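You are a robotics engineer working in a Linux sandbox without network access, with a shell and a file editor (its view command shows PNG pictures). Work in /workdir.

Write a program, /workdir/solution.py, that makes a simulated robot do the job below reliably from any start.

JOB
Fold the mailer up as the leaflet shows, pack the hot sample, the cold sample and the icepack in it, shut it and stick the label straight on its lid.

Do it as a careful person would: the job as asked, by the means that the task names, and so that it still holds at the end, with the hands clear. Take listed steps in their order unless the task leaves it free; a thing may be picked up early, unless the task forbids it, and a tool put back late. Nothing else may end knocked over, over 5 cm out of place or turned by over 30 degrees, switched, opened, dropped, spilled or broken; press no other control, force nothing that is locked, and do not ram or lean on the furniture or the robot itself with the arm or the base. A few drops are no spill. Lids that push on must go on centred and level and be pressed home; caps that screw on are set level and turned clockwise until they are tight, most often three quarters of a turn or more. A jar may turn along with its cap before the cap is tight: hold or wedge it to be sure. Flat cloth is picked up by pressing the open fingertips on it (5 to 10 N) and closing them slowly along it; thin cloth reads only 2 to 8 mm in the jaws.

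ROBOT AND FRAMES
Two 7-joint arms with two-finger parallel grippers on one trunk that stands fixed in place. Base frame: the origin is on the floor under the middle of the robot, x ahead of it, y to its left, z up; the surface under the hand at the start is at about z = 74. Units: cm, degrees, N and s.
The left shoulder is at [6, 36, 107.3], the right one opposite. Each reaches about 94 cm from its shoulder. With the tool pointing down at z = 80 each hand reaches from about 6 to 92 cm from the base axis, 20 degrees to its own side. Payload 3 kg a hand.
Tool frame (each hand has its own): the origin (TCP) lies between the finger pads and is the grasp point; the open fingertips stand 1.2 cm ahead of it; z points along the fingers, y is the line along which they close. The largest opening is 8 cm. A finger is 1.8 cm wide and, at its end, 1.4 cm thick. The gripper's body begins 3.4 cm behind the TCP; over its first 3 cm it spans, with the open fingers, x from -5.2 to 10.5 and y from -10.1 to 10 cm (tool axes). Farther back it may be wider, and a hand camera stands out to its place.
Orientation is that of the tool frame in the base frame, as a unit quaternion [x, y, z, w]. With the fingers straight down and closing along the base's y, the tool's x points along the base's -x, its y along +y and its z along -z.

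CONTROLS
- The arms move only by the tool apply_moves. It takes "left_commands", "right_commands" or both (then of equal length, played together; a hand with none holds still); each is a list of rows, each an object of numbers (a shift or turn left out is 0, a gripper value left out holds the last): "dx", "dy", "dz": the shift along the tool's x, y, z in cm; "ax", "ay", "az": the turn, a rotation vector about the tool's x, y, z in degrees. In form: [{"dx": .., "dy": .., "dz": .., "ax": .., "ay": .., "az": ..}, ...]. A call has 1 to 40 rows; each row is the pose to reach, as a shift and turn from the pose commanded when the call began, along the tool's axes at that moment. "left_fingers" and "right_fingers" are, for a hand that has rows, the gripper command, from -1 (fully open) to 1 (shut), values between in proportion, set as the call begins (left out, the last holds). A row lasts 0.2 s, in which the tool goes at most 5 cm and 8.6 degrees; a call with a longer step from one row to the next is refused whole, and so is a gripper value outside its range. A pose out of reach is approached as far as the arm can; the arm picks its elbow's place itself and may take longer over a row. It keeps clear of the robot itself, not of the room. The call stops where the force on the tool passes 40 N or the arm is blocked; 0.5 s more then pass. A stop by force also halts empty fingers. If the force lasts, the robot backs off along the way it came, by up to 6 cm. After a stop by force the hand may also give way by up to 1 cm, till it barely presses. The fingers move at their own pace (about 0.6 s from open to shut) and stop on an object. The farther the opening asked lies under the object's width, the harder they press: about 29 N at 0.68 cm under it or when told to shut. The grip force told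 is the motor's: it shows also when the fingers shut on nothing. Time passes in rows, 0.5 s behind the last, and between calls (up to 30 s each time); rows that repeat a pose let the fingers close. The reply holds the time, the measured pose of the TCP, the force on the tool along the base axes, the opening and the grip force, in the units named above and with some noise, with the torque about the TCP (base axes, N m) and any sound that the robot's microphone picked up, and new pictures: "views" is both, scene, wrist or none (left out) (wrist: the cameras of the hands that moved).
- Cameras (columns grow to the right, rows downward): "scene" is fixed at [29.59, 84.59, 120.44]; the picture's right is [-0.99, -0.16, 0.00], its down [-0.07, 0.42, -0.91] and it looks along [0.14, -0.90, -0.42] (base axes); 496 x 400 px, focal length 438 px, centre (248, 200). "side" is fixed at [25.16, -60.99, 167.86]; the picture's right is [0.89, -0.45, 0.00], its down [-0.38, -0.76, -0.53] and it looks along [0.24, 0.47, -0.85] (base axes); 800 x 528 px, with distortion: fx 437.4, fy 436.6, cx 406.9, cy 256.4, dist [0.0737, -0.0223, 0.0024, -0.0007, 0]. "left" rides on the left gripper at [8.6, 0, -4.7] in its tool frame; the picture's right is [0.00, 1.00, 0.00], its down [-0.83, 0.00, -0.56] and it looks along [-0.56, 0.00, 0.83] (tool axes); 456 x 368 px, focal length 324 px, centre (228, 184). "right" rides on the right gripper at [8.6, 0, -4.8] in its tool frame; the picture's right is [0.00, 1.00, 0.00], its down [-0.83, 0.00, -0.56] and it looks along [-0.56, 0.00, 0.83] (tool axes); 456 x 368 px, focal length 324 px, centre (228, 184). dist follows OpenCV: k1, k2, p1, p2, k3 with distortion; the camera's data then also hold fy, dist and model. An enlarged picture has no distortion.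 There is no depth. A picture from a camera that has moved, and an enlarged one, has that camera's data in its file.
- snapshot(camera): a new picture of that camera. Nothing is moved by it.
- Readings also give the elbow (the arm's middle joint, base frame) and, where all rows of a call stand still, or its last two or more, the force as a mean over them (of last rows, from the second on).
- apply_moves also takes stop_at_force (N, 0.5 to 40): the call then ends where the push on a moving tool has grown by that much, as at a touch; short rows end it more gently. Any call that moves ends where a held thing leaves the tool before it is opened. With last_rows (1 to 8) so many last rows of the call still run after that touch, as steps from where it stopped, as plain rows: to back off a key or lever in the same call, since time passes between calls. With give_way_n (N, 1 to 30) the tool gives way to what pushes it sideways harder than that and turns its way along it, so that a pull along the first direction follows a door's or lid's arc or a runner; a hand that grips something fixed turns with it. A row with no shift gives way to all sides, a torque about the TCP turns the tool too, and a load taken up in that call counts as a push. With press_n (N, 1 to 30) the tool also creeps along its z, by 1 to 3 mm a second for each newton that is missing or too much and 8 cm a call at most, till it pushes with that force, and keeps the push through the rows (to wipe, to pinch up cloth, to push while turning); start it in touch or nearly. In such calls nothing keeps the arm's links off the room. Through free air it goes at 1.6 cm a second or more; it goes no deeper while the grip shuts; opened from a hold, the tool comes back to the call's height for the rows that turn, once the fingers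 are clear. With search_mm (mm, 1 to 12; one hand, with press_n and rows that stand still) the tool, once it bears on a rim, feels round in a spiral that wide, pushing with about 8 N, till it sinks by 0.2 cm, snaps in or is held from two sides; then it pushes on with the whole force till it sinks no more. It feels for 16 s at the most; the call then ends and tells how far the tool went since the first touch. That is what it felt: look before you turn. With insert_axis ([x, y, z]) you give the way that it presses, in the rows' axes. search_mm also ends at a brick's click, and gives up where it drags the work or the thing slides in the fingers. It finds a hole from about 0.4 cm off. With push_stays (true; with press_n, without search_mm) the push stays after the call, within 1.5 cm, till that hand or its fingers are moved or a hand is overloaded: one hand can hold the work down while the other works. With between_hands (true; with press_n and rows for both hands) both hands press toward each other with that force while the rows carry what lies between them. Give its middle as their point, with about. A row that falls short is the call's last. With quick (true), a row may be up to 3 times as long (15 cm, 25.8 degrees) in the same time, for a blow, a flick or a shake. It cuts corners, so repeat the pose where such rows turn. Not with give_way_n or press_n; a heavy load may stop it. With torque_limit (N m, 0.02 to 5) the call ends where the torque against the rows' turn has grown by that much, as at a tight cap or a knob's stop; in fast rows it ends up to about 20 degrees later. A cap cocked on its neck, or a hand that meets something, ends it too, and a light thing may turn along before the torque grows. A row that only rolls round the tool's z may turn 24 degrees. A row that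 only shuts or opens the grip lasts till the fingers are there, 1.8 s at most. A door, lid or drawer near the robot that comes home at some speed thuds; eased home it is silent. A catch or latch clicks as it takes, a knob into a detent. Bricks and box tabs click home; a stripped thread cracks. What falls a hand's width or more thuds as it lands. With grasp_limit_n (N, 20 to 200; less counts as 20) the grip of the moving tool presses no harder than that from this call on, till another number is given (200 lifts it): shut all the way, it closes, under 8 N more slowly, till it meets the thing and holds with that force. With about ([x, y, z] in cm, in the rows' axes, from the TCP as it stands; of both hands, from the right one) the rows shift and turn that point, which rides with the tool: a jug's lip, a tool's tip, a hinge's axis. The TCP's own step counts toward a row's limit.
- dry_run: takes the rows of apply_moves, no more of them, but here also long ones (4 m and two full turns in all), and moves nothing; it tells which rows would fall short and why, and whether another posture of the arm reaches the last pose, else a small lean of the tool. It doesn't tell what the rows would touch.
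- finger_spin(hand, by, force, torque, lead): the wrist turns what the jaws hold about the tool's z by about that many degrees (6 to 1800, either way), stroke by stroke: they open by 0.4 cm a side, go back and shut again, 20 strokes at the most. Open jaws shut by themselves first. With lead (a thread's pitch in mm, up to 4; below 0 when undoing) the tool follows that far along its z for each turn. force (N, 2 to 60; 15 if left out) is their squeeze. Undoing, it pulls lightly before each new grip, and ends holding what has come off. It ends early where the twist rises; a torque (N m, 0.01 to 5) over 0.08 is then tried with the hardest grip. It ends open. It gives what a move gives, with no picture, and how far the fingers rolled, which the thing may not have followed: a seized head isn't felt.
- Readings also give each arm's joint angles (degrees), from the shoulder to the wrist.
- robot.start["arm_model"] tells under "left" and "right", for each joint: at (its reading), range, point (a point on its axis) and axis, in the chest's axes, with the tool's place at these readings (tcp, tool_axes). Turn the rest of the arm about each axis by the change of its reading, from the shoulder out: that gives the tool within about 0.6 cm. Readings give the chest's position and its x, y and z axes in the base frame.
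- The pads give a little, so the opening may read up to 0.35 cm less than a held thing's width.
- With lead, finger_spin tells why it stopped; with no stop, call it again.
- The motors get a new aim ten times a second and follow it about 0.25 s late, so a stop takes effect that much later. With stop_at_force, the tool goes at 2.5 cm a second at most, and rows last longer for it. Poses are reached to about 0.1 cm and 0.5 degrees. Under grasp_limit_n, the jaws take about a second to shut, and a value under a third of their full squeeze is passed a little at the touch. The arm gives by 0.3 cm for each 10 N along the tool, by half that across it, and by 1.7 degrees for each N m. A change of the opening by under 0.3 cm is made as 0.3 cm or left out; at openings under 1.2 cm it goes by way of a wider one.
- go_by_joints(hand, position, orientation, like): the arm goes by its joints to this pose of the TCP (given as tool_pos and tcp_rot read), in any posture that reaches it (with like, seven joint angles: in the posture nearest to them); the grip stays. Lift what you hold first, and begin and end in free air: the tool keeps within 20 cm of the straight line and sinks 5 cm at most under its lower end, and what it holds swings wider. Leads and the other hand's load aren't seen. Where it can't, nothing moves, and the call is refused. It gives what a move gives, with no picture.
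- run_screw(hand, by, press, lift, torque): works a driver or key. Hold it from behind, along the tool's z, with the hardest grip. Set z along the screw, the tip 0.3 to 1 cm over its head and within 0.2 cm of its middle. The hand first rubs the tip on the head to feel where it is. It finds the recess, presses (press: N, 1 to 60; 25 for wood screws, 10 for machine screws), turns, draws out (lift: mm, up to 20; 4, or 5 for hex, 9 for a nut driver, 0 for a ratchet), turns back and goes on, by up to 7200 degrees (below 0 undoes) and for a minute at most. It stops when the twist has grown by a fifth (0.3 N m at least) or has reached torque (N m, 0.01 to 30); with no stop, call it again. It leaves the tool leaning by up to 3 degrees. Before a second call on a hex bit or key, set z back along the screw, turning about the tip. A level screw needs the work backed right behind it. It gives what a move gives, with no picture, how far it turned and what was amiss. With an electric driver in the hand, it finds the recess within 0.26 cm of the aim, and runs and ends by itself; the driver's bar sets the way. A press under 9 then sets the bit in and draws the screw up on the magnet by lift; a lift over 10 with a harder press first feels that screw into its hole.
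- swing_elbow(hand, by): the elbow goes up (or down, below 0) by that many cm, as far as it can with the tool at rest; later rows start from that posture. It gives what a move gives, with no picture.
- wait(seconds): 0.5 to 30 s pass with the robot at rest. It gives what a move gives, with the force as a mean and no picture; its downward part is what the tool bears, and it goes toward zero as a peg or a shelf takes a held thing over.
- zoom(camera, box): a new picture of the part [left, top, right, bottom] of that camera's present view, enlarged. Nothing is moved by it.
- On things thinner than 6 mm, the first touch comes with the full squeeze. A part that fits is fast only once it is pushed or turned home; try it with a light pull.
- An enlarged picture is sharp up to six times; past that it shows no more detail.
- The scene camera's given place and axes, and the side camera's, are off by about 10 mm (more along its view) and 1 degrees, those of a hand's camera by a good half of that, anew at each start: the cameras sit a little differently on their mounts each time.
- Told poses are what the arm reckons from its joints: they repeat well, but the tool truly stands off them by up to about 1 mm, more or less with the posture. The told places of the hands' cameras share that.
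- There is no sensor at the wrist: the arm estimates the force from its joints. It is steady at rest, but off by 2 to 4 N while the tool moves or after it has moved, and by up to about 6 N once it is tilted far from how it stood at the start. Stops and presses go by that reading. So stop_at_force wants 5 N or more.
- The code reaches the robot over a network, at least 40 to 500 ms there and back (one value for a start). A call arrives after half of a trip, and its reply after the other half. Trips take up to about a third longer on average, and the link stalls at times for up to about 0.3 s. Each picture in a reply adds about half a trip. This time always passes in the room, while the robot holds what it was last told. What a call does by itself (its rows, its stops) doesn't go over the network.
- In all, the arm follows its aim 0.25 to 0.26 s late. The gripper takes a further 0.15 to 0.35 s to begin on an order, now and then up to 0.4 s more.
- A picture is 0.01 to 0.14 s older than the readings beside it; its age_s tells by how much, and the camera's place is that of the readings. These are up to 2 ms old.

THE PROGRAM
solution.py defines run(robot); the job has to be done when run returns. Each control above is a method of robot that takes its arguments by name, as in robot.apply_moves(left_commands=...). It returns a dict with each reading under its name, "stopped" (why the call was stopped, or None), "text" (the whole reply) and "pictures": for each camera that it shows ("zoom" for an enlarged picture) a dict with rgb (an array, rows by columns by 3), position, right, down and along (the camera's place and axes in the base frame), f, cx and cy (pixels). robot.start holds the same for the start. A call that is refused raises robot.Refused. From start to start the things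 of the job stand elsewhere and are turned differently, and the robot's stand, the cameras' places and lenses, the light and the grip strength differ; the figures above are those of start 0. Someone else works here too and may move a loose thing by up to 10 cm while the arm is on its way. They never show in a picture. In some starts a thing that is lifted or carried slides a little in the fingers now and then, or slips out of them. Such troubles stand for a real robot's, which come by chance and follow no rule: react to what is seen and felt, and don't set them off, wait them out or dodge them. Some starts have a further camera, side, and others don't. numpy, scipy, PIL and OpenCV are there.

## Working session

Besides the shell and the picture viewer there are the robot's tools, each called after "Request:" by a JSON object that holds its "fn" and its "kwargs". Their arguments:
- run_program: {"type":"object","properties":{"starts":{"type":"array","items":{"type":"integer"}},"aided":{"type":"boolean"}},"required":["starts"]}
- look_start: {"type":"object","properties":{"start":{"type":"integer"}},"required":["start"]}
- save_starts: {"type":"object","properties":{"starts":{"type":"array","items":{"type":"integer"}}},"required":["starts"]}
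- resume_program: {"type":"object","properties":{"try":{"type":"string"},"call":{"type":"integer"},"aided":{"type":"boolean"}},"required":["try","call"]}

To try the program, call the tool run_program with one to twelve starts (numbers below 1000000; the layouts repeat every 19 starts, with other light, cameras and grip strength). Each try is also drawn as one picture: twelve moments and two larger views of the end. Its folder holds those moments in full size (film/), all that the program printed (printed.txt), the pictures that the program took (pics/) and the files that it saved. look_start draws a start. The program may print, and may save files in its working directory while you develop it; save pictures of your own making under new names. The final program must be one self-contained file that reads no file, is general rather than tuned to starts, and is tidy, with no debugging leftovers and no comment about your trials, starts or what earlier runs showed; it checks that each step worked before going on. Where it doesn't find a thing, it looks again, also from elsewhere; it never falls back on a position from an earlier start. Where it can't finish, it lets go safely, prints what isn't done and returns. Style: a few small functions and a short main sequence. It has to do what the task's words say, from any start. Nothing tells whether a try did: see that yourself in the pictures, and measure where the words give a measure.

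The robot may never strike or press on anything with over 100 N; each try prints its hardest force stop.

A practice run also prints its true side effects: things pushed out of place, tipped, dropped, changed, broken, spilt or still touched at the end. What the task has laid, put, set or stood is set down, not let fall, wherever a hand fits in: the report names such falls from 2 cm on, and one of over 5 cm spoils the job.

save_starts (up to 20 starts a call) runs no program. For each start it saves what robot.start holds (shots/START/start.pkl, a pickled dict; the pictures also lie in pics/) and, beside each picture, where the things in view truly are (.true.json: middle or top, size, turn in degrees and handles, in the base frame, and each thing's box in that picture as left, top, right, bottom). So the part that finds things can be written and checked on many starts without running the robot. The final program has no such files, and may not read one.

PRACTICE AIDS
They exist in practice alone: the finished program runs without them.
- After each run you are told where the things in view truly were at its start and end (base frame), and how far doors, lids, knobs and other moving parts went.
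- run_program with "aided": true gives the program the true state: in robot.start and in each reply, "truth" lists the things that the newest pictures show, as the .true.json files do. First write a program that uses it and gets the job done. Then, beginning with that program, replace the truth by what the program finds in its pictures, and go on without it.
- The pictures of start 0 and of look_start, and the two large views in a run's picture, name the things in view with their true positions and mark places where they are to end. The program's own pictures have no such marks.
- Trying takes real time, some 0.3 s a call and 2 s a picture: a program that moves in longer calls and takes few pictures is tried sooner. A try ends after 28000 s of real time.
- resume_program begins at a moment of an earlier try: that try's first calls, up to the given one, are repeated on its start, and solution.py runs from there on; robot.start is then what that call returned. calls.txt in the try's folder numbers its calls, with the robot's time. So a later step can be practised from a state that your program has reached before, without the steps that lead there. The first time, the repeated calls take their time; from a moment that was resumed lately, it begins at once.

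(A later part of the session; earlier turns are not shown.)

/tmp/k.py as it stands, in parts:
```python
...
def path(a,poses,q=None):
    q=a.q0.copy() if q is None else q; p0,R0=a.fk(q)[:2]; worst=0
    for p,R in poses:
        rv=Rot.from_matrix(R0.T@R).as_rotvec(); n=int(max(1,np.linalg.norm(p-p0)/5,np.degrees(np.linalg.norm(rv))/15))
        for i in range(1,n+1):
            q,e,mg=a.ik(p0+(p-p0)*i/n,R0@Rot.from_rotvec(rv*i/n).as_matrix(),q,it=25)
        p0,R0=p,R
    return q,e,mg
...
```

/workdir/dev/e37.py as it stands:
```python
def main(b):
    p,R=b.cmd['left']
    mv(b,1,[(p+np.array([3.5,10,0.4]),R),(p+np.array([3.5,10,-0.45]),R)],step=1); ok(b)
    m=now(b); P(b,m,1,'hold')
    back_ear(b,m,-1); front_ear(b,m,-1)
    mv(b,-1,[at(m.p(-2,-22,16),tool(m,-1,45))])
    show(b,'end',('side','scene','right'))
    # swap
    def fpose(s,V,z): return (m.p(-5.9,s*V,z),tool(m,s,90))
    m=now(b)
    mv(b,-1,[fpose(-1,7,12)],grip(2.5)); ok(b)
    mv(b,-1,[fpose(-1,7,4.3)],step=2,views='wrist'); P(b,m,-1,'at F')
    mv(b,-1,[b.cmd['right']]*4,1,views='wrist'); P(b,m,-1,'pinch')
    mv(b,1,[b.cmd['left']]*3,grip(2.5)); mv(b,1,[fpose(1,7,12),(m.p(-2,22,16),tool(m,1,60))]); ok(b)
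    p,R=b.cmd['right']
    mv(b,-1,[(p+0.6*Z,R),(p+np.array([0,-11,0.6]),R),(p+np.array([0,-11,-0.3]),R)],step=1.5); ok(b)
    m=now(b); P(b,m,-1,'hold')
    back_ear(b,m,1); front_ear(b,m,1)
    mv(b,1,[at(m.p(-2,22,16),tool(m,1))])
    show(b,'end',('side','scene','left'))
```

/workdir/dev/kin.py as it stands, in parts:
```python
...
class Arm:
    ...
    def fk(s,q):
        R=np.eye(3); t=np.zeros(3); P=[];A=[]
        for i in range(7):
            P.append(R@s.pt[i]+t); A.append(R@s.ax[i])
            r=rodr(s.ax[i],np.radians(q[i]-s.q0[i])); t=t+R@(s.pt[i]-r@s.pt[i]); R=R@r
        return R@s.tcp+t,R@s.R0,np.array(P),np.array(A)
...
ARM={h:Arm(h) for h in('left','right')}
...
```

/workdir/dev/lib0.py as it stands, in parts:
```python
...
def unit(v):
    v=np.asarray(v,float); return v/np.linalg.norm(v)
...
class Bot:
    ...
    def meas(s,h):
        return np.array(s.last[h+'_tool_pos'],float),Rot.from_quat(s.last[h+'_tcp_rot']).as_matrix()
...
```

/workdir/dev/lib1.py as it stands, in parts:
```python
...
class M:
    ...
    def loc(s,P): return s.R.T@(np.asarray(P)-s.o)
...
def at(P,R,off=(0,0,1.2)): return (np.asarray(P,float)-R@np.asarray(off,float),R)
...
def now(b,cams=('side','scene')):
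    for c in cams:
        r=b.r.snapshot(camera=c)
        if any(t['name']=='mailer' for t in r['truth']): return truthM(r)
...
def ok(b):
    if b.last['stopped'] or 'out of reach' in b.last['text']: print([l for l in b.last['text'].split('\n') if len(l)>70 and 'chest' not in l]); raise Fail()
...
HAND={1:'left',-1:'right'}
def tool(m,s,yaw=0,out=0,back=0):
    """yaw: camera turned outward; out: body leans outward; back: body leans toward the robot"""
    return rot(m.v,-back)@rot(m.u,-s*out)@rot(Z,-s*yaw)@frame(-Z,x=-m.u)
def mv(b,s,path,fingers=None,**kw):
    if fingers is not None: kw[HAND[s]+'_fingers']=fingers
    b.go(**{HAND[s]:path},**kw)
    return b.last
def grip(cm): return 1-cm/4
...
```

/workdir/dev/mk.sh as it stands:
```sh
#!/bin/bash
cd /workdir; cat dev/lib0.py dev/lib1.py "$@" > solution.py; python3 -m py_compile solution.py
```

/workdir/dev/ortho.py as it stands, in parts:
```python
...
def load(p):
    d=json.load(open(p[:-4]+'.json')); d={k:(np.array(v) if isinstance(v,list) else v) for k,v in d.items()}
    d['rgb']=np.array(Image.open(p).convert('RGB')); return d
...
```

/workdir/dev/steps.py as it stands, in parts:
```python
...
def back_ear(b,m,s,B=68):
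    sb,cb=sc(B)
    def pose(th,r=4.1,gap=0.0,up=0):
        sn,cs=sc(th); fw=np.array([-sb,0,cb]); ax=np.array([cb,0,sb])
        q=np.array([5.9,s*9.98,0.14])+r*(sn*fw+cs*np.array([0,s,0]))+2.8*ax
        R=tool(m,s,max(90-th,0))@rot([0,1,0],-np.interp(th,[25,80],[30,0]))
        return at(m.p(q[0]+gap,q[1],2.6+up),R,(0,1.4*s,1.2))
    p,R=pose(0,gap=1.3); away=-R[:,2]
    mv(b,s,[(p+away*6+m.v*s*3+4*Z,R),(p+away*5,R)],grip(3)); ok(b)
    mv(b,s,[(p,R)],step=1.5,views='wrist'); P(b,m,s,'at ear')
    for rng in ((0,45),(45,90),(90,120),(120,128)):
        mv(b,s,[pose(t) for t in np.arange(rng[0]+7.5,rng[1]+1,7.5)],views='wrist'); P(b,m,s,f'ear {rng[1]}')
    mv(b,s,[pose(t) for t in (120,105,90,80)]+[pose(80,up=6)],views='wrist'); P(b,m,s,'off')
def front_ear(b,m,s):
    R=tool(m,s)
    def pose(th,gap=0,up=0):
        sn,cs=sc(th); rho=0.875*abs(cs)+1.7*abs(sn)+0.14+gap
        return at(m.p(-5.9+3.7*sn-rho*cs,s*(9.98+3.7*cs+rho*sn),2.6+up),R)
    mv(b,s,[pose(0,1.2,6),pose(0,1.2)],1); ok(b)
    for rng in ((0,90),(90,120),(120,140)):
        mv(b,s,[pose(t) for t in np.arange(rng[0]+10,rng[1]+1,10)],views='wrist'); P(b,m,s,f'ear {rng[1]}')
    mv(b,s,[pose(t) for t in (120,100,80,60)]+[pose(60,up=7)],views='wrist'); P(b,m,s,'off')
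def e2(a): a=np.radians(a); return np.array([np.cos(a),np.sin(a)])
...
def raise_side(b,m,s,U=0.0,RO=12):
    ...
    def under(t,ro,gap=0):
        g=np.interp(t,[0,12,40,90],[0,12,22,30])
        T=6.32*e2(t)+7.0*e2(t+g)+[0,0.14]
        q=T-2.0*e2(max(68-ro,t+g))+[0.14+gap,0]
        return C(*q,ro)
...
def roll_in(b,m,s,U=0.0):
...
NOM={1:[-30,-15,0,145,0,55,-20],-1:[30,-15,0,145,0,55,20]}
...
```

```bash
cd /workdir; cat dev/kin.py; python3 - <<'EOF'
import pickle
s=pickle.load(open('/workdir/shots/16/start.pkl','rb'))
am=s['arm_model']
print(am.keys() if isinstance(am,dict) else type(am))
for k,v in am['left'].items():
    if k=='joints':
        for j in v: print(j)
    else: print(k,v)
EOF
```

```text
import numpy as np,pickle
from scipy.spatial.transform import Rotation as Rot
S=pickle.load(open('/workdir/shots/0/start.pkl','rb'))
AM=S['arm_model']; CH=np.array([0,0,107.3])
def rodr(a,t):
    K=np.array([[0,-a[2],a[1]],[a[2],0,-a[0]],[-a[1],a[0],0]]); return np.eye(3)+np.sin(t)*K+(1-np.cos(t))*K@K
class Arm:
    def __init__(s,h):
        m=AM[h]; s.h=h; s.q0=np.array(m['at']); s.lim=np.array(m['range']); s.pt=np.array(m['point'])+CH
        s.ax=np.array(m['axis']); s.ax/=np.linalg.norm(s.ax,axis=1)[:,None]; s.tcp=np.array(m['tcp'])+CH; s.R0=np.array(m['tool_axes']).T
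    def fk(s,q):
        R=np.eye(3); t=np.zeros(3); P=[];A=[]
        for i in range(7):
            P.append(R@s.pt[i]+t); A.append(R@s.ax[i])
            r=rodr(s.ax[i],np.radians(q[i]-s.q0[i])); t=t+R@(s.pt[i]-r@s.pt[i]); R=R@r
        return R@s.tcp+t,R@s.R0,np.array(P),np.array(A)
    def ik(s,p,R,q=None,it=60,pref=None):
        q=(s.q0 if q is None else np.array(q,float)).copy(); mid=s.lim.mean(1); half=(s.lim[:,1]-s.lim[:,0])/2
        for k in range(it):
            pp,RR,P,A=s.fk(q)
            e=np.r_[(p-pp)/30,Rot.from_matrix(R@RR.T).as_rotvec()]
            J=np.vstack([np.cross(A,pp-P).T/30,A.T])
            Ji=J.T@np.linalg.inv(J@J.T+1e-4*np.eye(6))
            x=(q-mid)/half; g=-0.5*x**7
            if pref is not None: g=g+0.05*np.radians(pref-q)
            d=Ji@e+(np.eye(7)-Ji@J)@g*(1 if k<it-8 else 0)
            d*=min(1,0.3/(np.abs(d).max()+1e-9))
            q=np.clip(q+np.degrees(d),s.lim[:,0],s.lim[:,1])
        pp,RR,P,A=s.fk(q)
        return q,np.linalg.norm(p-pp)+np.degrees(Rot.from_matrix(R@RR.T).magnitude())*0.3,min((q-s.lim[:,0]).min(),(s.lim[:,1]-q).min())
ARM={h:Arm(h) for h in('left','right')}
if __name__=='__main__':
    np.set_printoptions(precision=1,suppress=True,linewidth=200)
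    print(ARM['right'].fk([31.0, -0.3, 12.4, 137.3, 24.0, 70.9, 29.5])[:3])
    print(ARM['left'].fk([-78.1, -96.3, 78.9, 125.5, 82.8, 110.3, 118.7])[0])
    exec(open('/workdir/dev/lib0.py').read()); exec(open('/workdir/dev/lib1.py').read())
    np.set_printoptions(precision=0,suppress=True,linewidth=200)
    a=ARM['right']
    for x in (35,45,55):
      for nm,ax in (('toward robot',[0,-1,0]),('away',[0,1,0]),('to own side',[1,0,0]),('to other side',[-1,0,0])):
        out=[]
        q=None
        for lean in (0,20,40,60,80):
            R=rot(ax,lean)@frame(-Z,x=[-1,0,0]); q,e,mg=a.ik(np.array([x,0,80.]),R,q); out.append(f'{lean}:{e:.1f}/{mg:.0f}')
        print(x,nm,out,q)
dict_keys(['left', 'right'])
at [3.55, -12.33, 3.96, 134.86, 1.03, 57.48, 6.85]
range [[-164.0, 164.0], [-99.0, 99.0], [-164.0, 164.0], [6.0, 174.0], [-164.0, 164.0], [-33.0, 179.0], [-209.0, 119.0]]
point [[6.0, 36.0, 0.0], [6.0, 36.0, 0.0], [-0.73, 36.42, 30.87], [7.26, 35.35, 32.63], [43.78, 30.8, 18.91], [43.78, 30.8, 18.91], [52.51, 29.74, 8.21]]
axis [[0.0, 0.0, -1.0], [0.0619, 0.9981, 0.0], [0.2131, -0.0132, -0.9769], [0.1292, 0.9915, 0.0148], [-0.8367, 0.101, 0.5382], [0.1196, 0.9928, -0.0004], [0.0009, 0.0003, 1.0]]
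slides [False, False, False, False, False, False, False]
tcp [52.5, 29.74, -1.79]
tool_axes [[-1.0, 0.0002, 0.0009], [0.0002, 1.0, -0.0003], [-0.0009, -0.0003, -1.0]]
```

```bash
cd /workdir; cat > dev/emu.py <<'EOF'
import sys; sys.path.insert(0,'/workdir/dev')
from kin import *
exec(open('/workdir/dev/lib0.py').read()); exec(open('/workdir/dev/lib1.py').read())
np.set_printoptions(precision=0,suppress=True,linewidth=200)
def follow(a,q,p,R,W=np.ones(7),sc_=100):
    q=np.array(q,float); p0,R0,_,_=a.fk(q); rv=Rot.from_matrix(R@R0.T).as_rotvec()
    n=int(max(np.linalg.norm(p-p0)/1,np.degrees(np.linalg.norm(rv))/2,1))+1
    for i in range(1,n+1):
        pt=p0+(p-p0)*i/n; Rt=Rot.from_rotvec(rv*i/n).as_matrix()@R0
        for k in range(3):
            pp,RR,P,A=a.fk(q); e=np.r_[(pt-pp)/sc_,Rot.from_matrix(Rt@RR.T).as_rotvec()]
            J=np.vstack([np.cross(A,pp-P).T/sc_,A.T])*W
            q=q+np.degrees(W*(J.T@np.linalg.solve(J@J.T+1e-6*np.eye(6),e)))
    return q
if __name__=='__main__':
    a=ARM['left']
    obs=[[-1.9,-20.5,45.3,158.1,23.2,39.2,25.9],[14,9,9,161,103,36,-74],[20,-2,15,161,99,32,-55],[22,5,16,156,107,29,-61],[28,17,19,144,118,23,-66],[49,18,7,144,77,9,-17]]
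    for q0,q1 in zip(obs,obs[1:]):
        p,R,P,A=a.fk(q1); print(q1,follow(a,q0,p,R),'elbow',P[3],'wrist',P[5],'tcp',p,'z',R[:,2]*100)
EOF
python3 dev/emu.py
```

```text
[14, 9, 9, 161, 103, 36, -74] [  4.   9.  18. 161. 103.  35. -74.] elbow [ 18.  32. 137.] wrist [ 32.  25. 101.] tcp [34. 18. 80.] z [  2. -65. -76.]
[20, -2, 15, 161, 99, 32, -55] [ 20.  -2.  15. 161.  99.  32. -55.] elbow [ 12.  32. 139.] wrist [ 29.  20. 106.] tcp [34. 12. 86.] z [  2. -64. -77.]
[22, 5, 16, 156, 107, 29, -61] [ 22.   5.  16. 156. 107.  29. -61.] elbow [ 15.  30. 138.] wrist [ 31.  17. 105.] tcp [35. 10. 84.] z [  4. -64. -77.]
[28, 17, 19, 144, 118, 23, -66] [ 28.  17.  19. 144. 118.  23. -66.] elbow [ 19.  26. 135.] wrist [ 32.   9. 102.] tcp [35.  2. 81.] z [  3. -64. -77.]
[49, 18, 7, 144, 77, 9, -17] [ 36.  19.  20. 145.  72.   5. -14.] elbow [ 17.  22. 135.] wrist [ 27.   5. 101.] tcp [35.  1. 80.] z [ -0. -33. -94.]
```

```bash
cd /workdir; cat > dev/t1.py <<'EOF'
from emu import *
a=ARM['left']
def tr(name,path,q,m):
    out=[];mg=999
    for p,R in path:
        q=follow(a,q,p,R); P=a.fk(q)[2]; mg=min(mg,(q-a.lim[:,0]).min(),(a.lim[:,1]-q).min())
        out.append(f"{q.round().astype(int).tolist()} w{m.loc(P[5]).round().astype(int).tolist()}")
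    print(name,'margin',round(mg),'elbow',P[3]); print('    ',' | '.join(out))
    return q
for c in ((36,-8),(42,-8),(42,0)):
    m=M(c,0); print(c)
    for sw in (0,20,40):
        p,R=at(m.p(0,26,18),tool(m,1))
        q,_,_=a.ik(p,R,[20,0,0,140,0,40,20])
        # swivel elbow outward
        for k in range(400):
            pp,RR,P,A=a.fk(q); J=np.vstack([np.cross(A,pp-P).T/100,A.T]); n=np.linalg.svd(J)[2][-1]
            d=unit(P[5]-P[0]); e=P[3]-P[0]; e-=d*(e@d); up=unit(Z-d*d[2]); side=np.cross(up,d); an=np.degrees(np.arctan2(e@side,e@up))
            if abs(an-sw)<0.6: break
            P2=a.fk(q+n)[2]; e2_=P2[3]-P2[0]; an2=np.degrees(np.arctan2(e2_@side,e2_@up))
            q=follow(a,q+n*np.sign((an2-an)*(sw-an)),p,R)
        print(' sw',sw,q)
        tr('  roll',[at(m.p(0,26,5),tool(m,1,0,52)),at(m.p(0,9,6),tool(m,1,0,40)),at(m.p(0,9,5),tool(m,1,0,20)),at(m.p(0,9,3),tool(m,1,0,0))],q,m)
        tr('  ear ',[at(m.p(7,14,2.6),tool(m,1,90,30)),at(m.p(4,6,2.6),tool(m,1)),at(m.p(-7,14,2.6),tool(m,1))],q,m)
EOF
cd dev; python3 t1.py
```

```text
(36, -8)
 sw 0 [ 30. -21.   1. 164.   1.  37.  31.]
  roll margin 15 elbow [  9.  15. 132.]
     [54, 18, -40, 159, 100, 61, -78] w[-2, 38, 25] | [73, 18, -26, 145, 113, 35, -58] w[-5, 17, 28] | [79, 20, -24, 142, 86, 19, -26] w[-8, 13, 27] | [95, 29, -38, 140, 47, 24, 15] w[-8, 11, 25]
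  ear  margin 20 elbow [  8.  18. 134.]
     [44, 24, -6, 138, 94, 25, -141] w[1, 19, 25] | [90, 34, -36, 131, 45, 28, 16] w[-4, 8, 25] | [98, 21, -34, 154, 52, 14, 14] w[-16, 16, 25]
 sw 20 [ 71. -27. -45. 163. -30.  41.  52.]
  roll margin -66 elbow [ 18.  21. 134.]
     [104, -59, -125, 166, -25, 0, -3] w[-9, 43, 19] | [154, -46, -123, 156, -2, -19, 19] w[-8, 25, 21] | [184, -25, -139, 152, 14, -4, 27] w[-8, 20, 24] | [230, -21, -180, 143, 0, 15, 49] w[-6, 16, 25]
  ear  margin -79 elbow [ 14.  22. 136.]
     [158, -42, -139, 146, -38, -6, -42] w[1, 31, 18] | [239, -27, -189, 134, 12, 20, 39] w[-3, 12, 25] | [243, -15, -187, 158, 15, 7, 42] w[-14, 20, 25]
 sw 40 [ 90. -43. -67. 160. -51.  53.  67.]
  roll margin 12 elbow [ 36.  43. 119.]
     [97, -71, -131, 160, -72, 11, 32] w[-7, 46, 15] | [131, -77, -118, 143, -112, 23, 100] w[2, 30, 17] | [139, -67, -112, 143, -97, 39, 101] w[2, 25, 23] | [152, -62, -111, 136, -83, 56, 101] w[2, 18, 25]
  ear  margin 4 elbow [ 32.  43. 125.]
     [137, -62, -125, 138, -90, 17, -6] w[6, 33, 17] | [160, -59, -116, 127, -76, 52, 95] w[5, 15, 25] | [149, -50, -113, 150, -85, 45, 108] w[-4, 22, 25]
(42, -8)
 sw 0 [ 24. -11.   2. 155.   1.  36.  26.]
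  roll margin 25 elbow [ 15.  16. 131.]
     [24, 18, -13, 149, 92, 55, -74] w[-2, 38, 25] | [41, 21, -1, 138, 102, 30, -55] w[-5, 18, 27] | [51, 22, -4, 137, 69, 16, -19] w[-8, 14, 27] | [74, 29, -26, 134, 32, 23, 21] w[-8, 12, 25]
  ear  margin 26 elbow [ 12.  18. 134.]
     [7, 31, 27, 132, 69, 13, -128] w[0, 20, 24] | [78, 37, -31, 123, 38, 30, 17] w[-4, 9, 25] | [84, 23, -30, 148, 43, 16, 14] w[-16, 16, 25]
 sw 20 [ 86. -22. -62. 153. -30.  41.  48.]
  roll margin -47 elbow [ 23.  24. 132.]
     [106, -64, -123, 156, -30, 7, 5] w[-9, 44, 18] | [153, -47, -126, 148, -14, -11, 26] w[-8, 26, 20] | [179, -29, -142, 144, -5, 2, 36] w[-7, 21, 24] | [211, -26, -168, 135, -15, 20, 55] w[-5, 16, 25]
  ear  margin -36 elbow [ 22.  27. 134.]
     [147, -54, -131, 133, -60, 9, -30] w[3, 32, 18] | [200, -33, -159, 124, -27, 27, 62] w[0, 14, 25] | [200, -20, -160, 150, -31, 13, 69] w[-10, 22, 25]
 sw 40 [100. -40. -77. 151. -51.  53.  63.]
  roll margin -2 elbow [ 32.  36. 127.]
     [98, -77, -125, 152, -65, 18, 30] w[-8, 46, 15] | [154, -50, -136, 137, -83, -8, 88] w[0, 30, 17] | [155, -45, -127, 137, -70, 16, 85] w[-1, 25, 23] | [166, -43, -127, 130, -62, 38, 86] w[-1, 18, 25]
  ear  margin 3 elbow [ 33.  44. 125.]
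     [134, -71, -120, 130, -83, 26, -19] w[4, 32, 17] | [161, -60, -118, 119, -73, 53, 87] w[4, 15, 25] | [148, -51, -115, 144, -81, 45, 99] w[-6, 23, 25]
(42, 0)
 sw 0 [ 17. -16.  -2. 160.  -1.  36.  16.]
  roll margin 24 elbow [ 16.  19. 133.]
     [21, 19, -24, 150, 82, 61, -76] w[-2, 38, 25] | [40, 16, -10, 145, 98, 36, -60] w[-4, 17, 28] | [49, 18, -9, 144, 75, 18, -32] w[-7, 12, 27] | [71, 24, -27, 143, 36, 19, 11] w[-9, 11, 25]
  ear  margin 17 elbow [ 13.  20. 135.]
     [23, 25, 1, 136, 79, 27, -140] w[1, 19, 25] | [76, 32, -33, 133, 42, 26, 7] w[-5, 7, 25] | [79, 18, -30, 157, 51, 12, 0] w[-16, 14, 25]
 sw 20 [ 64. -24. -53. 158. -30.  41.  37.]
  roll margin -42 elbow [ 22.  27. 134.]
     [93, -60, -120, 157, -17, 19, -12] w[-9, 42, 20] | [135, -47, -120, 155, -7, -6, 11] w[-9, 24, 22] | [163, -26, -134, 152, 2, 1, 22] w[-8, 20, 24] | [206, -21, -172, 145, -11, 15, 45] w[-6, 15, 25]
  ear  margin -49 elbow [ 19.  27. 136.]
     [136, -49, -130, 141, -45, 8, -50] w[0, 30, 19] | [212, -26, -176, 136, -5, 19, 41] w[-3, 12, 25] | [213, -14, -177, 160, -7, 6, 42] w[-14, 20, 25]
 sw 40 [ 81. -41. -71. 156. -51.  53.  52.]
  roll margin 7 elbow [ 29.  39. 130.]
     [83, -77, -121, 153, -54, 30, 14] w[-9, 45, 17] | [132, -53, -128, 147, -70, -1, 62] w[-4, 29, 18] | [144, -39, -127, 146, -66, 11, 73] w[-3, 24, 23] | [157, -36, -129, 140, -62, 31, 80] w[-2, 18, 25]
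  ear  margin 16 elbow [ 29.  50. 126.]
     [121, -70, -119, 136, -79, 28, -30] w[3, 32, 18] | [148, -57, -117, 129, -76, 51, 84] w[3, 15, 25] | [132, -47, -114, 152, -85, 43, 93] w[-7, 23, 25]
```

```bash
cd /workdir; sed -n '36,48p' runs/040_start16/calls.txt | tr '\n' ';'; python3 - <<'EOF'
s=open('dev/steps.py').read()
s=s[:s.index('NOM={')]
s+='''NOM=[25,-15,0,150,0,40,25]
def reset(b,s,pose):
    h=HAND[s]
    b.last=b.r.go_by_joints(hand=h,position=list(map(float,pose[0])),orientation=list(map(float,Rot.from_matrix(pose[1]).as_quat())),like=NOM); b.cmd[h]=pose
def park(b,m,s):
    p,R=b.cmd[HAND[s]]; q=m.loc(p)
    mv(b,s,[(m.p(q[0],q[1],max(q[2],11)),R),(m.p(0,s*27,20),R)]); ok(b)
    reset(b,s,(m.p(0,s*27,20),tool(m,s)))
def take_over(b,m,s,V=7):
    R=tool(m,s,90,20); p=m.p(-5.9,s*V,4.5)
    mv(b,s,[(p-8*R[:,2],R)],grip(2.5)); ok(b)
    mv(b,s,[(p,R)],step=2); ok(b)
    mv(b,s,[(p,R)]*4,1,views='wrist'); P(b,m,s,'pinch')
    p,R=b.cmd[HAND[-s]]
    mv(b,-s,[(p,R)]*3,grip(2.5)); mv(b,-s,[(p-6*R[:,2],R)]); park(b,m,-s)
def carry(b,m,s,xy):
    p,R=b.cmd[HAND[s]]; p=b.meas(HAND[s])[0]; d=np.array([xy[0]-m.o[0],xy[1]-m.o[1],0])
    mv(b,s,[(p+0.6*Z,R),(p+d+0.6*Z,R),(p+d,R)],step=1.5); mv(b,s,[(p+d-0.35*Z,R)],step=0.2); ok(b)
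    return now(b)
'''
s=s.replace("    def pose(th,r=4.1,gap=0.0,up=0):","    def pose(th,r=4.1,gap=0.0,up=0):").replace("for rng in ((0,45),(45,90),(90,120),(120,128)):\n        mv(b,s,[pose(t) for t in np.arange(rng[0]+7.5,rng[1]+1,7.5)],views='wrist'); P(b,m,s,f'ear {rng[1]}')","mv(b,s,[pose(t) for t in np.arange(7.5,136,7.5)],views='wrist'); P(b,m,s,'back ear')")
s=s.replace("    for rng in ((0,90),(90,120),(120,140)):\n        mv(b,s,[pose(t) for t in np.arange(rng[0]+10,rng[1]+1,10)],views='wrist'); P(b,m,s,f'ear {rng[1]}')","    mv(b,s,[pose(t) for t in np.arange(10,151,10)],views='wrist'); P(b,m,s,'front ear')")
s=s.replace("step=1.5,views='wrist'); P(b,m,s,'at ear')","step=1.5); ok(b)").replace("[pose(80,up=6)],views='wrist'); P(b,m,s,'off')","[pose(80,up=6)]); ok(b)")
s=s.replace("q=T-2.0*e2(max(68-ro,t+g))","q=T-np.interp(t,[25,60],[2.0,2.7])*e2(max(68-ro,t+g))")
open('dev/steps.py','w').write(s)
EOF
cat > dev/e39.py <<'EOF'
HIDE={'Rbe','Rfe'}
def main(b):
    m=now(b)
    park(b,m,-1); take_over(b,m,-1); m=carry(b,m,-1,(38,-8))
    back_ear(b,m,1); front_ear(b,m,1); park(b,m,1); m=now(b)
    raise_side(b,m,1); roll_in(b,m,1)
EOF
dev/mk.sh dev/steps.py dev/e39.py
```

```text
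36 75.7 s apply_moves;37 77.6 s apply_moves;38 77.8 s snapshot;39 78.1 s snapshot;40 78.3 s snapshot;41 78.6 s snapshot;42 80.8 s apply_moves;43 82.4 s apply_moves;44 84.4 s apply_moves;45 87.0 s apply_moves;46 89.7 s apply_moves;47 92.4 s apply_moves;48 92.5 s snapshot;
```

```bash
cd /workdir; cat dev/lib0.py dev/lib1.py dev/steps.py dev/e39.py; cat dev/mk.sh
```

```text
import numpy as np
from scipy.spatial.transform import Rotation as Rot, Slerp
np.set_printoptions(precision=2,suppress=True,linewidth=200)
def unit(v):
    v=np.asarray(v,float); return v/np.linalg.norm(v)
def frame(z,x=None,y=None):
    z=unit(z)
    if x is not None:
        x=unit(np.asarray(x,float)-z*np.dot(x,z)); y=np.cross(z,x)
    else:
        y=unit(np.asarray(y,float)-z*np.dot(y,z)); x=np.cross(y,z)
    return np.column_stack([x,y,z])
class Bot:
    def __init__(s,robot):
        s.r=robot; s.last=robot.start
        s.cmd={h:s.meas(h) for h in('left','right')}
    def meas(s,h):
        return np.array(s.last[h+'_tool_pos'],float),Rot.from_quat(s.last[h+'_tcp_rot']).as_matrix()
    def go(s,left=None,right=None,step=4.0,turn=8.0,minrows=1,**kw):
        """paths: list of (p,R) waypoints"""
        paths={h:p for h,p in(('left',left),('right',right)) if p is not None}
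        n=max(len(p) for p in paths.values())
        for h in paths: paths[h]=[s.cmd[h]]+list(paths[h])+[paths[h][-1]]*(n-len(paths[h]))
        rows={h:[] for h in paths}
        for i in range(n):
            k=minrows
            for h,P in paths.items():
                k=max(k,int(np.ceil(np.linalg.norm(np.subtract(P[i+1][0],P[i][0]))/step)),int(np.ceil(np.degrees(Rot.from_matrix(P[i][1].T@P[i+1][1]).magnitude())/turn)))
            for h,P in paths.items():
                rv=Rot.from_matrix(P[i][1].T@P[i+1][1]).as_rotvec()
                for j in range(1,k+1):
                    t=j/k
                    rows[h].append((np.array(P[i][0])*(1-t)+np.array(P[i+1][0])*t,P[i][1]@Rot.from_rotvec(rv*t).as_matrix()))
        N=len(next(iter(rows.values())))
        views=kw.pop('views',None)
        for a in range(0,N,40):
            args=dict(kw)
            if views and a+40>=N: args['views']=views
            for h in rows:
                p0,R0=s.cmd[h]; L=[]
                for p,R in rows[h][a:a+40]:
                    d=R0.T@(p-p0); w=np.degrees(Rot.from_matrix(R0.T@R).as_rotvec())
                    L.append(dict(zip(('dx','dy','dz','ax','ay','az'),map(float,[*d,*w]))))
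                args[h+'_commands']=L
            s.last=s.r.apply_moves(**args)
            for h in rows: s.cmd[h]=rows[h][a:a+40][-1]
            if s.last['stopped']:
                print('STOPPED',s.last['stopped'])
                for h in rows: s.cmd[h]=s.meas(h)
                break
        for h in rows:
            e=np.linalg.norm(s.meas(h)[0]-s.cmd[h][0])
            if e>1.6:
                print('off',h,round(e,2),s.meas(h)[0],s.cmd[h][0],s.last[h+'_joint angles'],[l for l in s.last['text'].split('\n') if len(l)>70])
                s.cmd[h]=s.meas(h)
        return s.last
Z=np.array([0,0,1.])
def rot(axis,deg): return Rot.from_rotvec(unit(axis)*np.radians(deg)).as_matrix()
class M:
    def __init__(s,c,ang,z=74.0):
        s.o=np.array([c[0],c[1],z]); s.R=rot(Z,ang); s.u=s.R[:,0]; s.v=s.R[:,1]; s.ang=ang
    def p(s,u,v,z): return s.o+s.R@np.array([u,v,z],float)
    def loc(s,P): return s.R.T@(np.asarray(P)-s.o)
def truthM(r):
    t=[t for t in r['truth'] if t['name']=='mailer'][0]
    return M(t['centre'],t['yaw']+90)
def at(P,R,off=(0,0,1.2)): return (np.asarray(P,float)-R@np.asarray(off,float),R)
SH={'mailer front wall':'F','mailer back wall':'B','mailer lid':'lid','mailer tuck flap':'tuck'}
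def short(n):
    if n in SH: return SH[n]
    w=n.split()[1:]
    return w[0][0].upper()+{'front ear':'fe','back ear':'be','outer wall':'ow','wall top':'wt','inner wall':'iw','lid wing':'wing'}[' '.join(w[1:])]
def show(b,tag,cams=('side',),zoom=None):
    th={}
    for c in cams:
        r=b.r.snapshot(camera=c)
        for t in r.get('truth',[]): th[t['name']]=t
    m=th.get('mailer')
    print(f"[{tag}] t={r.get('time_s')}",(m['centre'],m['yaw'],m['tilt']) if m else None,' '.join(f"{short(n)}={t['now']:.0f}" for n,t in sorted(th.items()) if 'now' in t and abs(t['now'])>0.6),'| flat:',','.join(short(n) for n,t in sorted(th.items()) if 'now' in t and abs(t['now'])<=0.6))
    return th
def forces(b,tag=''):
    r=b.last
    print('  ',tag,'L',np.array(r['left_tool_pos']),r['left_wrist_force'],'R',np.array(r['right_tool_pos']),r['right_wrist_force'],r['left_opening'],r['right_opening'], [k for k in r if 'sound' in k or 'heard' in k], [l for l in r['text'].split('\n') if 'click' in l or 'sound' in l or 'heard' in l])
def rep(b,m,h,off,tag):
    r=b.last; p,R=b.meas(h); o='left' if h=='right' else 'right'
    th={t['name']:t for t in r.get('truth',[])}
    print(tag,'tip',m.loc(p+R@off),'F',(m.R.T@np.array(r[h+'_wrist_force'])).round(1),'Fo',(m.R.T@np.array(r[o+'_wrist_force'])).round(1),r[h+'_opening'],(m.loc(th['mailer']['centre']).round(1),th['mailer']['yaw'],th['mailer']['tilt']) if 'mailer' in th else '',' '.join(f"{short(n)}={t['now']:.1f}" for n,t in sorted(th.items()) if 'now' in t and abs(t['now'])>1.2 and short(n) not in HIDE),[l for l in r['text'].split('\n') if 'click' in l or 'sound' in l or 'heard' in l] or '',np.round(r[h+'_joint angles']).astype(int).tolist() if JOINTS else '')
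JOINTS=False
def rows_for(b,h,poses):
    p0,R0=b.cmd[h]; L=[]
    for p,R in poses:
        d=R0.T@(np.asarray(p)-p0); w=np.degrees(Rot.from_matrix(R0.T@R).as_rotvec())
        L.append(dict(zip(('dx','dy','dz','ax','ay','az'),map(float,[*d,*w]))))
    return L
def ori(h,yaw,lean,leandir):
    """yaw: camera azimuth turned outward from 'toward the robot'; lean of the body toward azimuth leandir (deg, mirrored for the right)"""
    s=1 if h=='left' else -1
    R=rot(Z,-s*yaw)@frame(-Z,x=[-1,0,0])
    d=np.array([np.cos(np.radians(leandir)),s*np.sin(np.radians(leandir)),0])
    return rot(np.cross(Z,d),lean)@R
def now(b,cams=('side','scene')):
    for c in cams:
        r=b.r.snapshot(camera=c)
        if any(t['name']=='mailer' for t in r['truth']): return truthM(r)
class Fail(Exception): pass
def ok(b):
    if b.last['stopped'] or 'out of reach' in b.last['text']: print([l for l in b.last['text'].split('\n') if len(l)>70 and 'chest' not in l]); raise Fail()
def run(robot):
    try: main(Bot(robot))
    except Fail: print('ABORT')
def ang(b,name,cams=('side','scene','left','right')):
    for c in cams:
        for t in b.r.snapshot(camera=c)['truth']:
            if t['name']=='mailer '+name: return t['now']
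def sc(a): a=np.radians(a); return np.sin(a),np.cos(a)
HAND={1:'left',-1:'right'}
def tool(m,s,yaw=0,out=0,back=0):
    """yaw: camera turned outward; out: body leans outward; back: body leans toward the robot"""
    return rot(m.v,-back)@rot(m.u,-s*out)@rot(Z,-s*yaw)@frame(-Z,x=-m.u)
def mv(b,s,path,fingers=None,**kw):
    if fingers is not None: kw[HAND[s]+'_fingers']=fingers
    b.go(**{HAND[s]:path},**kw)
    return b.last
def grip(cm): return 1-cm/4
HIDE=set()
def P(b,m,s,t,off=(0,0,1.2)): rep(b,m,HAND[s],off,t); ok(b)
def back_ear(b,m,s,B=68):
    sb,cb=sc(B)
    def pose(th,r=4.1,gap=0.0,up=0):
        sn,cs=sc(th); fw=np.array([-sb,0,cb]); ax=np.array([cb,0,sb])
        q=np.array([5.9,s*9.98,0.14])+r*(sn*fw+cs*np.array([0,s,0]))+2.8*ax
        R=tool(m,s,max(90-th,0))@rot([0,1,0],-np.interp(th,[25,80],[30,0]))
        return at(m.p(q[0]+gap,q[1],2.6+up),R,(0,1.4*s,1.2))
    p,R=pose(0,gap=1.3); away=-R[:,2]
    mv(b,s,[(p+away*6+m.v*s*3+4*Z,R),(p+away*5,R)],grip(3)); ok(b)
    mv(b,s,[(p,R)],step=1.5); ok(b)
    mv(b,s,[pose(t) for t in np.arange(7.5,136,7.5)],views='wrist'); P(b,m,s,'back ear')
    mv(b,s,[pose(t) for t in (120,105,90,80)]+[pose(80,up=6)]); ok(b)
def front_ear(b,m,s):
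    R=tool(m,s)
    def pose(th,gap=0,up=0):
        sn,cs=sc(th); rho=0.875*abs(cs)+1.7*abs(sn)+0.14+gap
        return at(m.p(-5.9+3.7*sn-rho*cs,s*(9.98+3.7*cs+rho*sn),2.6+up),R)
    mv(b,s,[pose(0,1.2,6),pose(0,1.2)],1); ok(b)
    mv(b,s,[pose(t) for t in np.arange(10,151,10)],views='wrist'); P(b,m,s,'front ear')
    mv(b,s,[pose(t) for t in (120,100,80,60)]+[pose(60,up=7)],views='wrist'); P(b,m,s,'off')
def e2(a): a=np.radians(a); return np.array([np.cos(a),np.sin(a)])
def rolled(m,s,pose,deg):
    """pose carried along when the box is tipped by deg about its far bottom edge"""
    Q=rot(m.u,s*deg); c=m.p(0,-s*10.3,0)
    return (c+Q@(pose[0]-c),Q@pose[1])
def raise_side(b,m,s,U=0.0,RO=12):
    hp,hR=b.cmd[HAND[-s]]; free=(b.meas(HAND[-s])[0]+0.15*Z,hR)
    def tilted(pose,deg):
        Q=rot(m.v,-deg); c=m.p(-5.9,0,0.14); return (c+Q@(pose[0]-c),Q@pose[1])
    def C(a,z,ro=0,lean=40):
        return rolled(m,s,at(m.p(U,s*(10.3+a),z),tool(m,s,0,lean+ro),(0,-1.4*s,1.2)),ro)
    def under(t,ro,gap=0):
        g=np.interp(t,[0,12,40,90],[0,12,22,30])
        T=6.32*e2(t)+7.0*e2(t+g)+[0,0.14]
        q=T-np.interp(t,[25,60],[2.0,2.7])*e2(max(68-ro,t+g))+[0.14+gap,0]
        return C(*q,ro)
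    both=lambda A,H,**k:b.go(**{HAND[s]:A,HAND[-s]:H},**k)
    p,R=under(0,RO,2.5)
    mv(b,s,[(p+10*Z,R)],1); ok(b)
    out=tilted(free,10)
    mv(b,-s,[free,rolled(m,s,out,RO)],turn=4); ok(b)
    mv(b,s,[(p,R)],views='wrist'); P(b,m,s,'beside')
    mv(b,s,[under(0,RO,0.6)]+[under(t,RO) for t in (0,3,6,9,12,16,20,25)],step=0.7,views='wrist'); P(b,m,s,'25')
    ts=np.linspace(25,50,6)[1:]; ros=np.linspace(RO,0,6)[1:]
    both([under(t,r) for t,r in zip(ts,ros)]+[under(50,0)]*2,[rolled(m,s,out,r) for r in ros]+[(out[0]-0.2*Z,out[1]),(out[0]-0.35*Z,out[1])],views='wrist'); P(b,m,s,'50')
    both([under(t,0) for t in (55,60,65,70)],[(q-0.35*Z,Q) for q,Q in (tilted(free,d) for d in (8,5,2,0))],views='wrist'); P(b,m,s,'70')
    mv(b,s,[under(t,0) for t in (75,80,85,90)],views='wrist'); P(b,m,s,'90')
    mv(b,s,[C(-3.0,9.7)],step=0.5,views='wrist'); P(b,m,s,'over')
    show(b,'up',('side','scene'))
def roll_in(b,m,s,U=0.0):
    def O(a,z,w,lean): return at(m.p(U,s*(10.3+a),z),tool(m,s,0,lean),(0,s*w/2,1.2))
    w=4.6
    mv(b,s,[b.cmd[HAND[s]]]*3,grip(w),views='wrist'); P(b,m,s,'opened')
    for a,z,l in ((1.3,6.3,40),(1.3,5.2,40),(0.2,4.5,40),(0.2,5.0,20),(0.2,4.8,0),(0.2,3.8,0),(0.2,2.8,0)):
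        mv(b,s,[O(a,z,w,l)],step=0.4,turn=4,views='wrist'); P(b,m,s,f'O {a} {z} {l}')
    show(b,'down',('side','scene'))
    for w in (3.7,2.9,2.1,1.3):
        mv(b,s,[O(0.2,2.6,w,0)]*3,grip(w),views='wrist'); P(b,m,s,f'w {w}')
    mv(b,s,[O(0.14,2.6,0.97,0)]*5,1,views='wrist'); P(b,m,s,'shut')
    mv(b,s,[O(0.14,2.6,0.97,0)]*4,grip(4),views='wrist'); P(b,m,s,'open')
    mv(b,s,[O(0.14,12,0.97,0)],views='wrist'); show(b,'rolled',('side','scene',HAND[s]))
NOM=[25,-15,0,150,0,40,25]
def reset(b,s,pose):
    h=HAND[s]
    b.last=b.r.go_by_joints(hand=h,position=list(map(float,pose[0])),orientation=list(map(float,Rot.from_matrix(pose[1]).as_quat())),like=NOM); b.cmd[h]=pose
def park(b,m,s):
    p,R=b.cmd[HAND[s]]; q=m.loc(p)
    mv(b,s,[(m.p(q[0],q[1],max(q[2],11)),R),(m.p(0,s*27,20),R)]); ok(b)
    reset(b,s,(m.p(0,s*27,20),tool(m,s)))
def take_over(b,m,s,V=7):
    R=tool(m,s,90,20); p=m.p(-5.9,s*V,4.5)
    mv(b,s,[(p-8*R[:,2],R)],grip(2.5)); ok(b)
    mv(b,s,[(p,R)],step=2); ok(b)
    mv(b,s,[(p,R)]*4,1,views='wrist'); P(b,m,s,'pinch')
    p,R=b.cmd[HAND[-s]]
    mv(b,-s,[(p,R)]*3,grip(2.5)); mv(b,-s,[(p-6*R[:,2],R)]); park(b,m,-s)
def carry(b,m,s,xy):
    p,R=b.cmd[HAND[s]]; p=b.meas(HAND[s])[0]; d=np.array([xy[0]-m.o[0],xy[1]-m.o[1],0])
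    mv(b,s,[(p+0.6*Z,R),(p+d+0.6*Z,R),(p+d,R)],step=1.5); mv(b,s,[(p+d-0.35*Z,R)],step=0.2); ok(b)
    return now(b)
HIDE={'Rbe','Rfe'}
def main(b):
    m=now(b)
    park(b,m,-1); take_over(b,m,-1); m=carry(b,m,-1,(38,-8))
    back_ear(b,m,1); front_ear(b,m,1); park(b,m,1); m=now(b)
    raise_side(b,m,1); roll_in(b,m,1)
#!/bin/bash
cd /workdir; cat dev/lib0.py dev/lib1.py "$@" > solution.py; python3 -m py_compile solution.py
```

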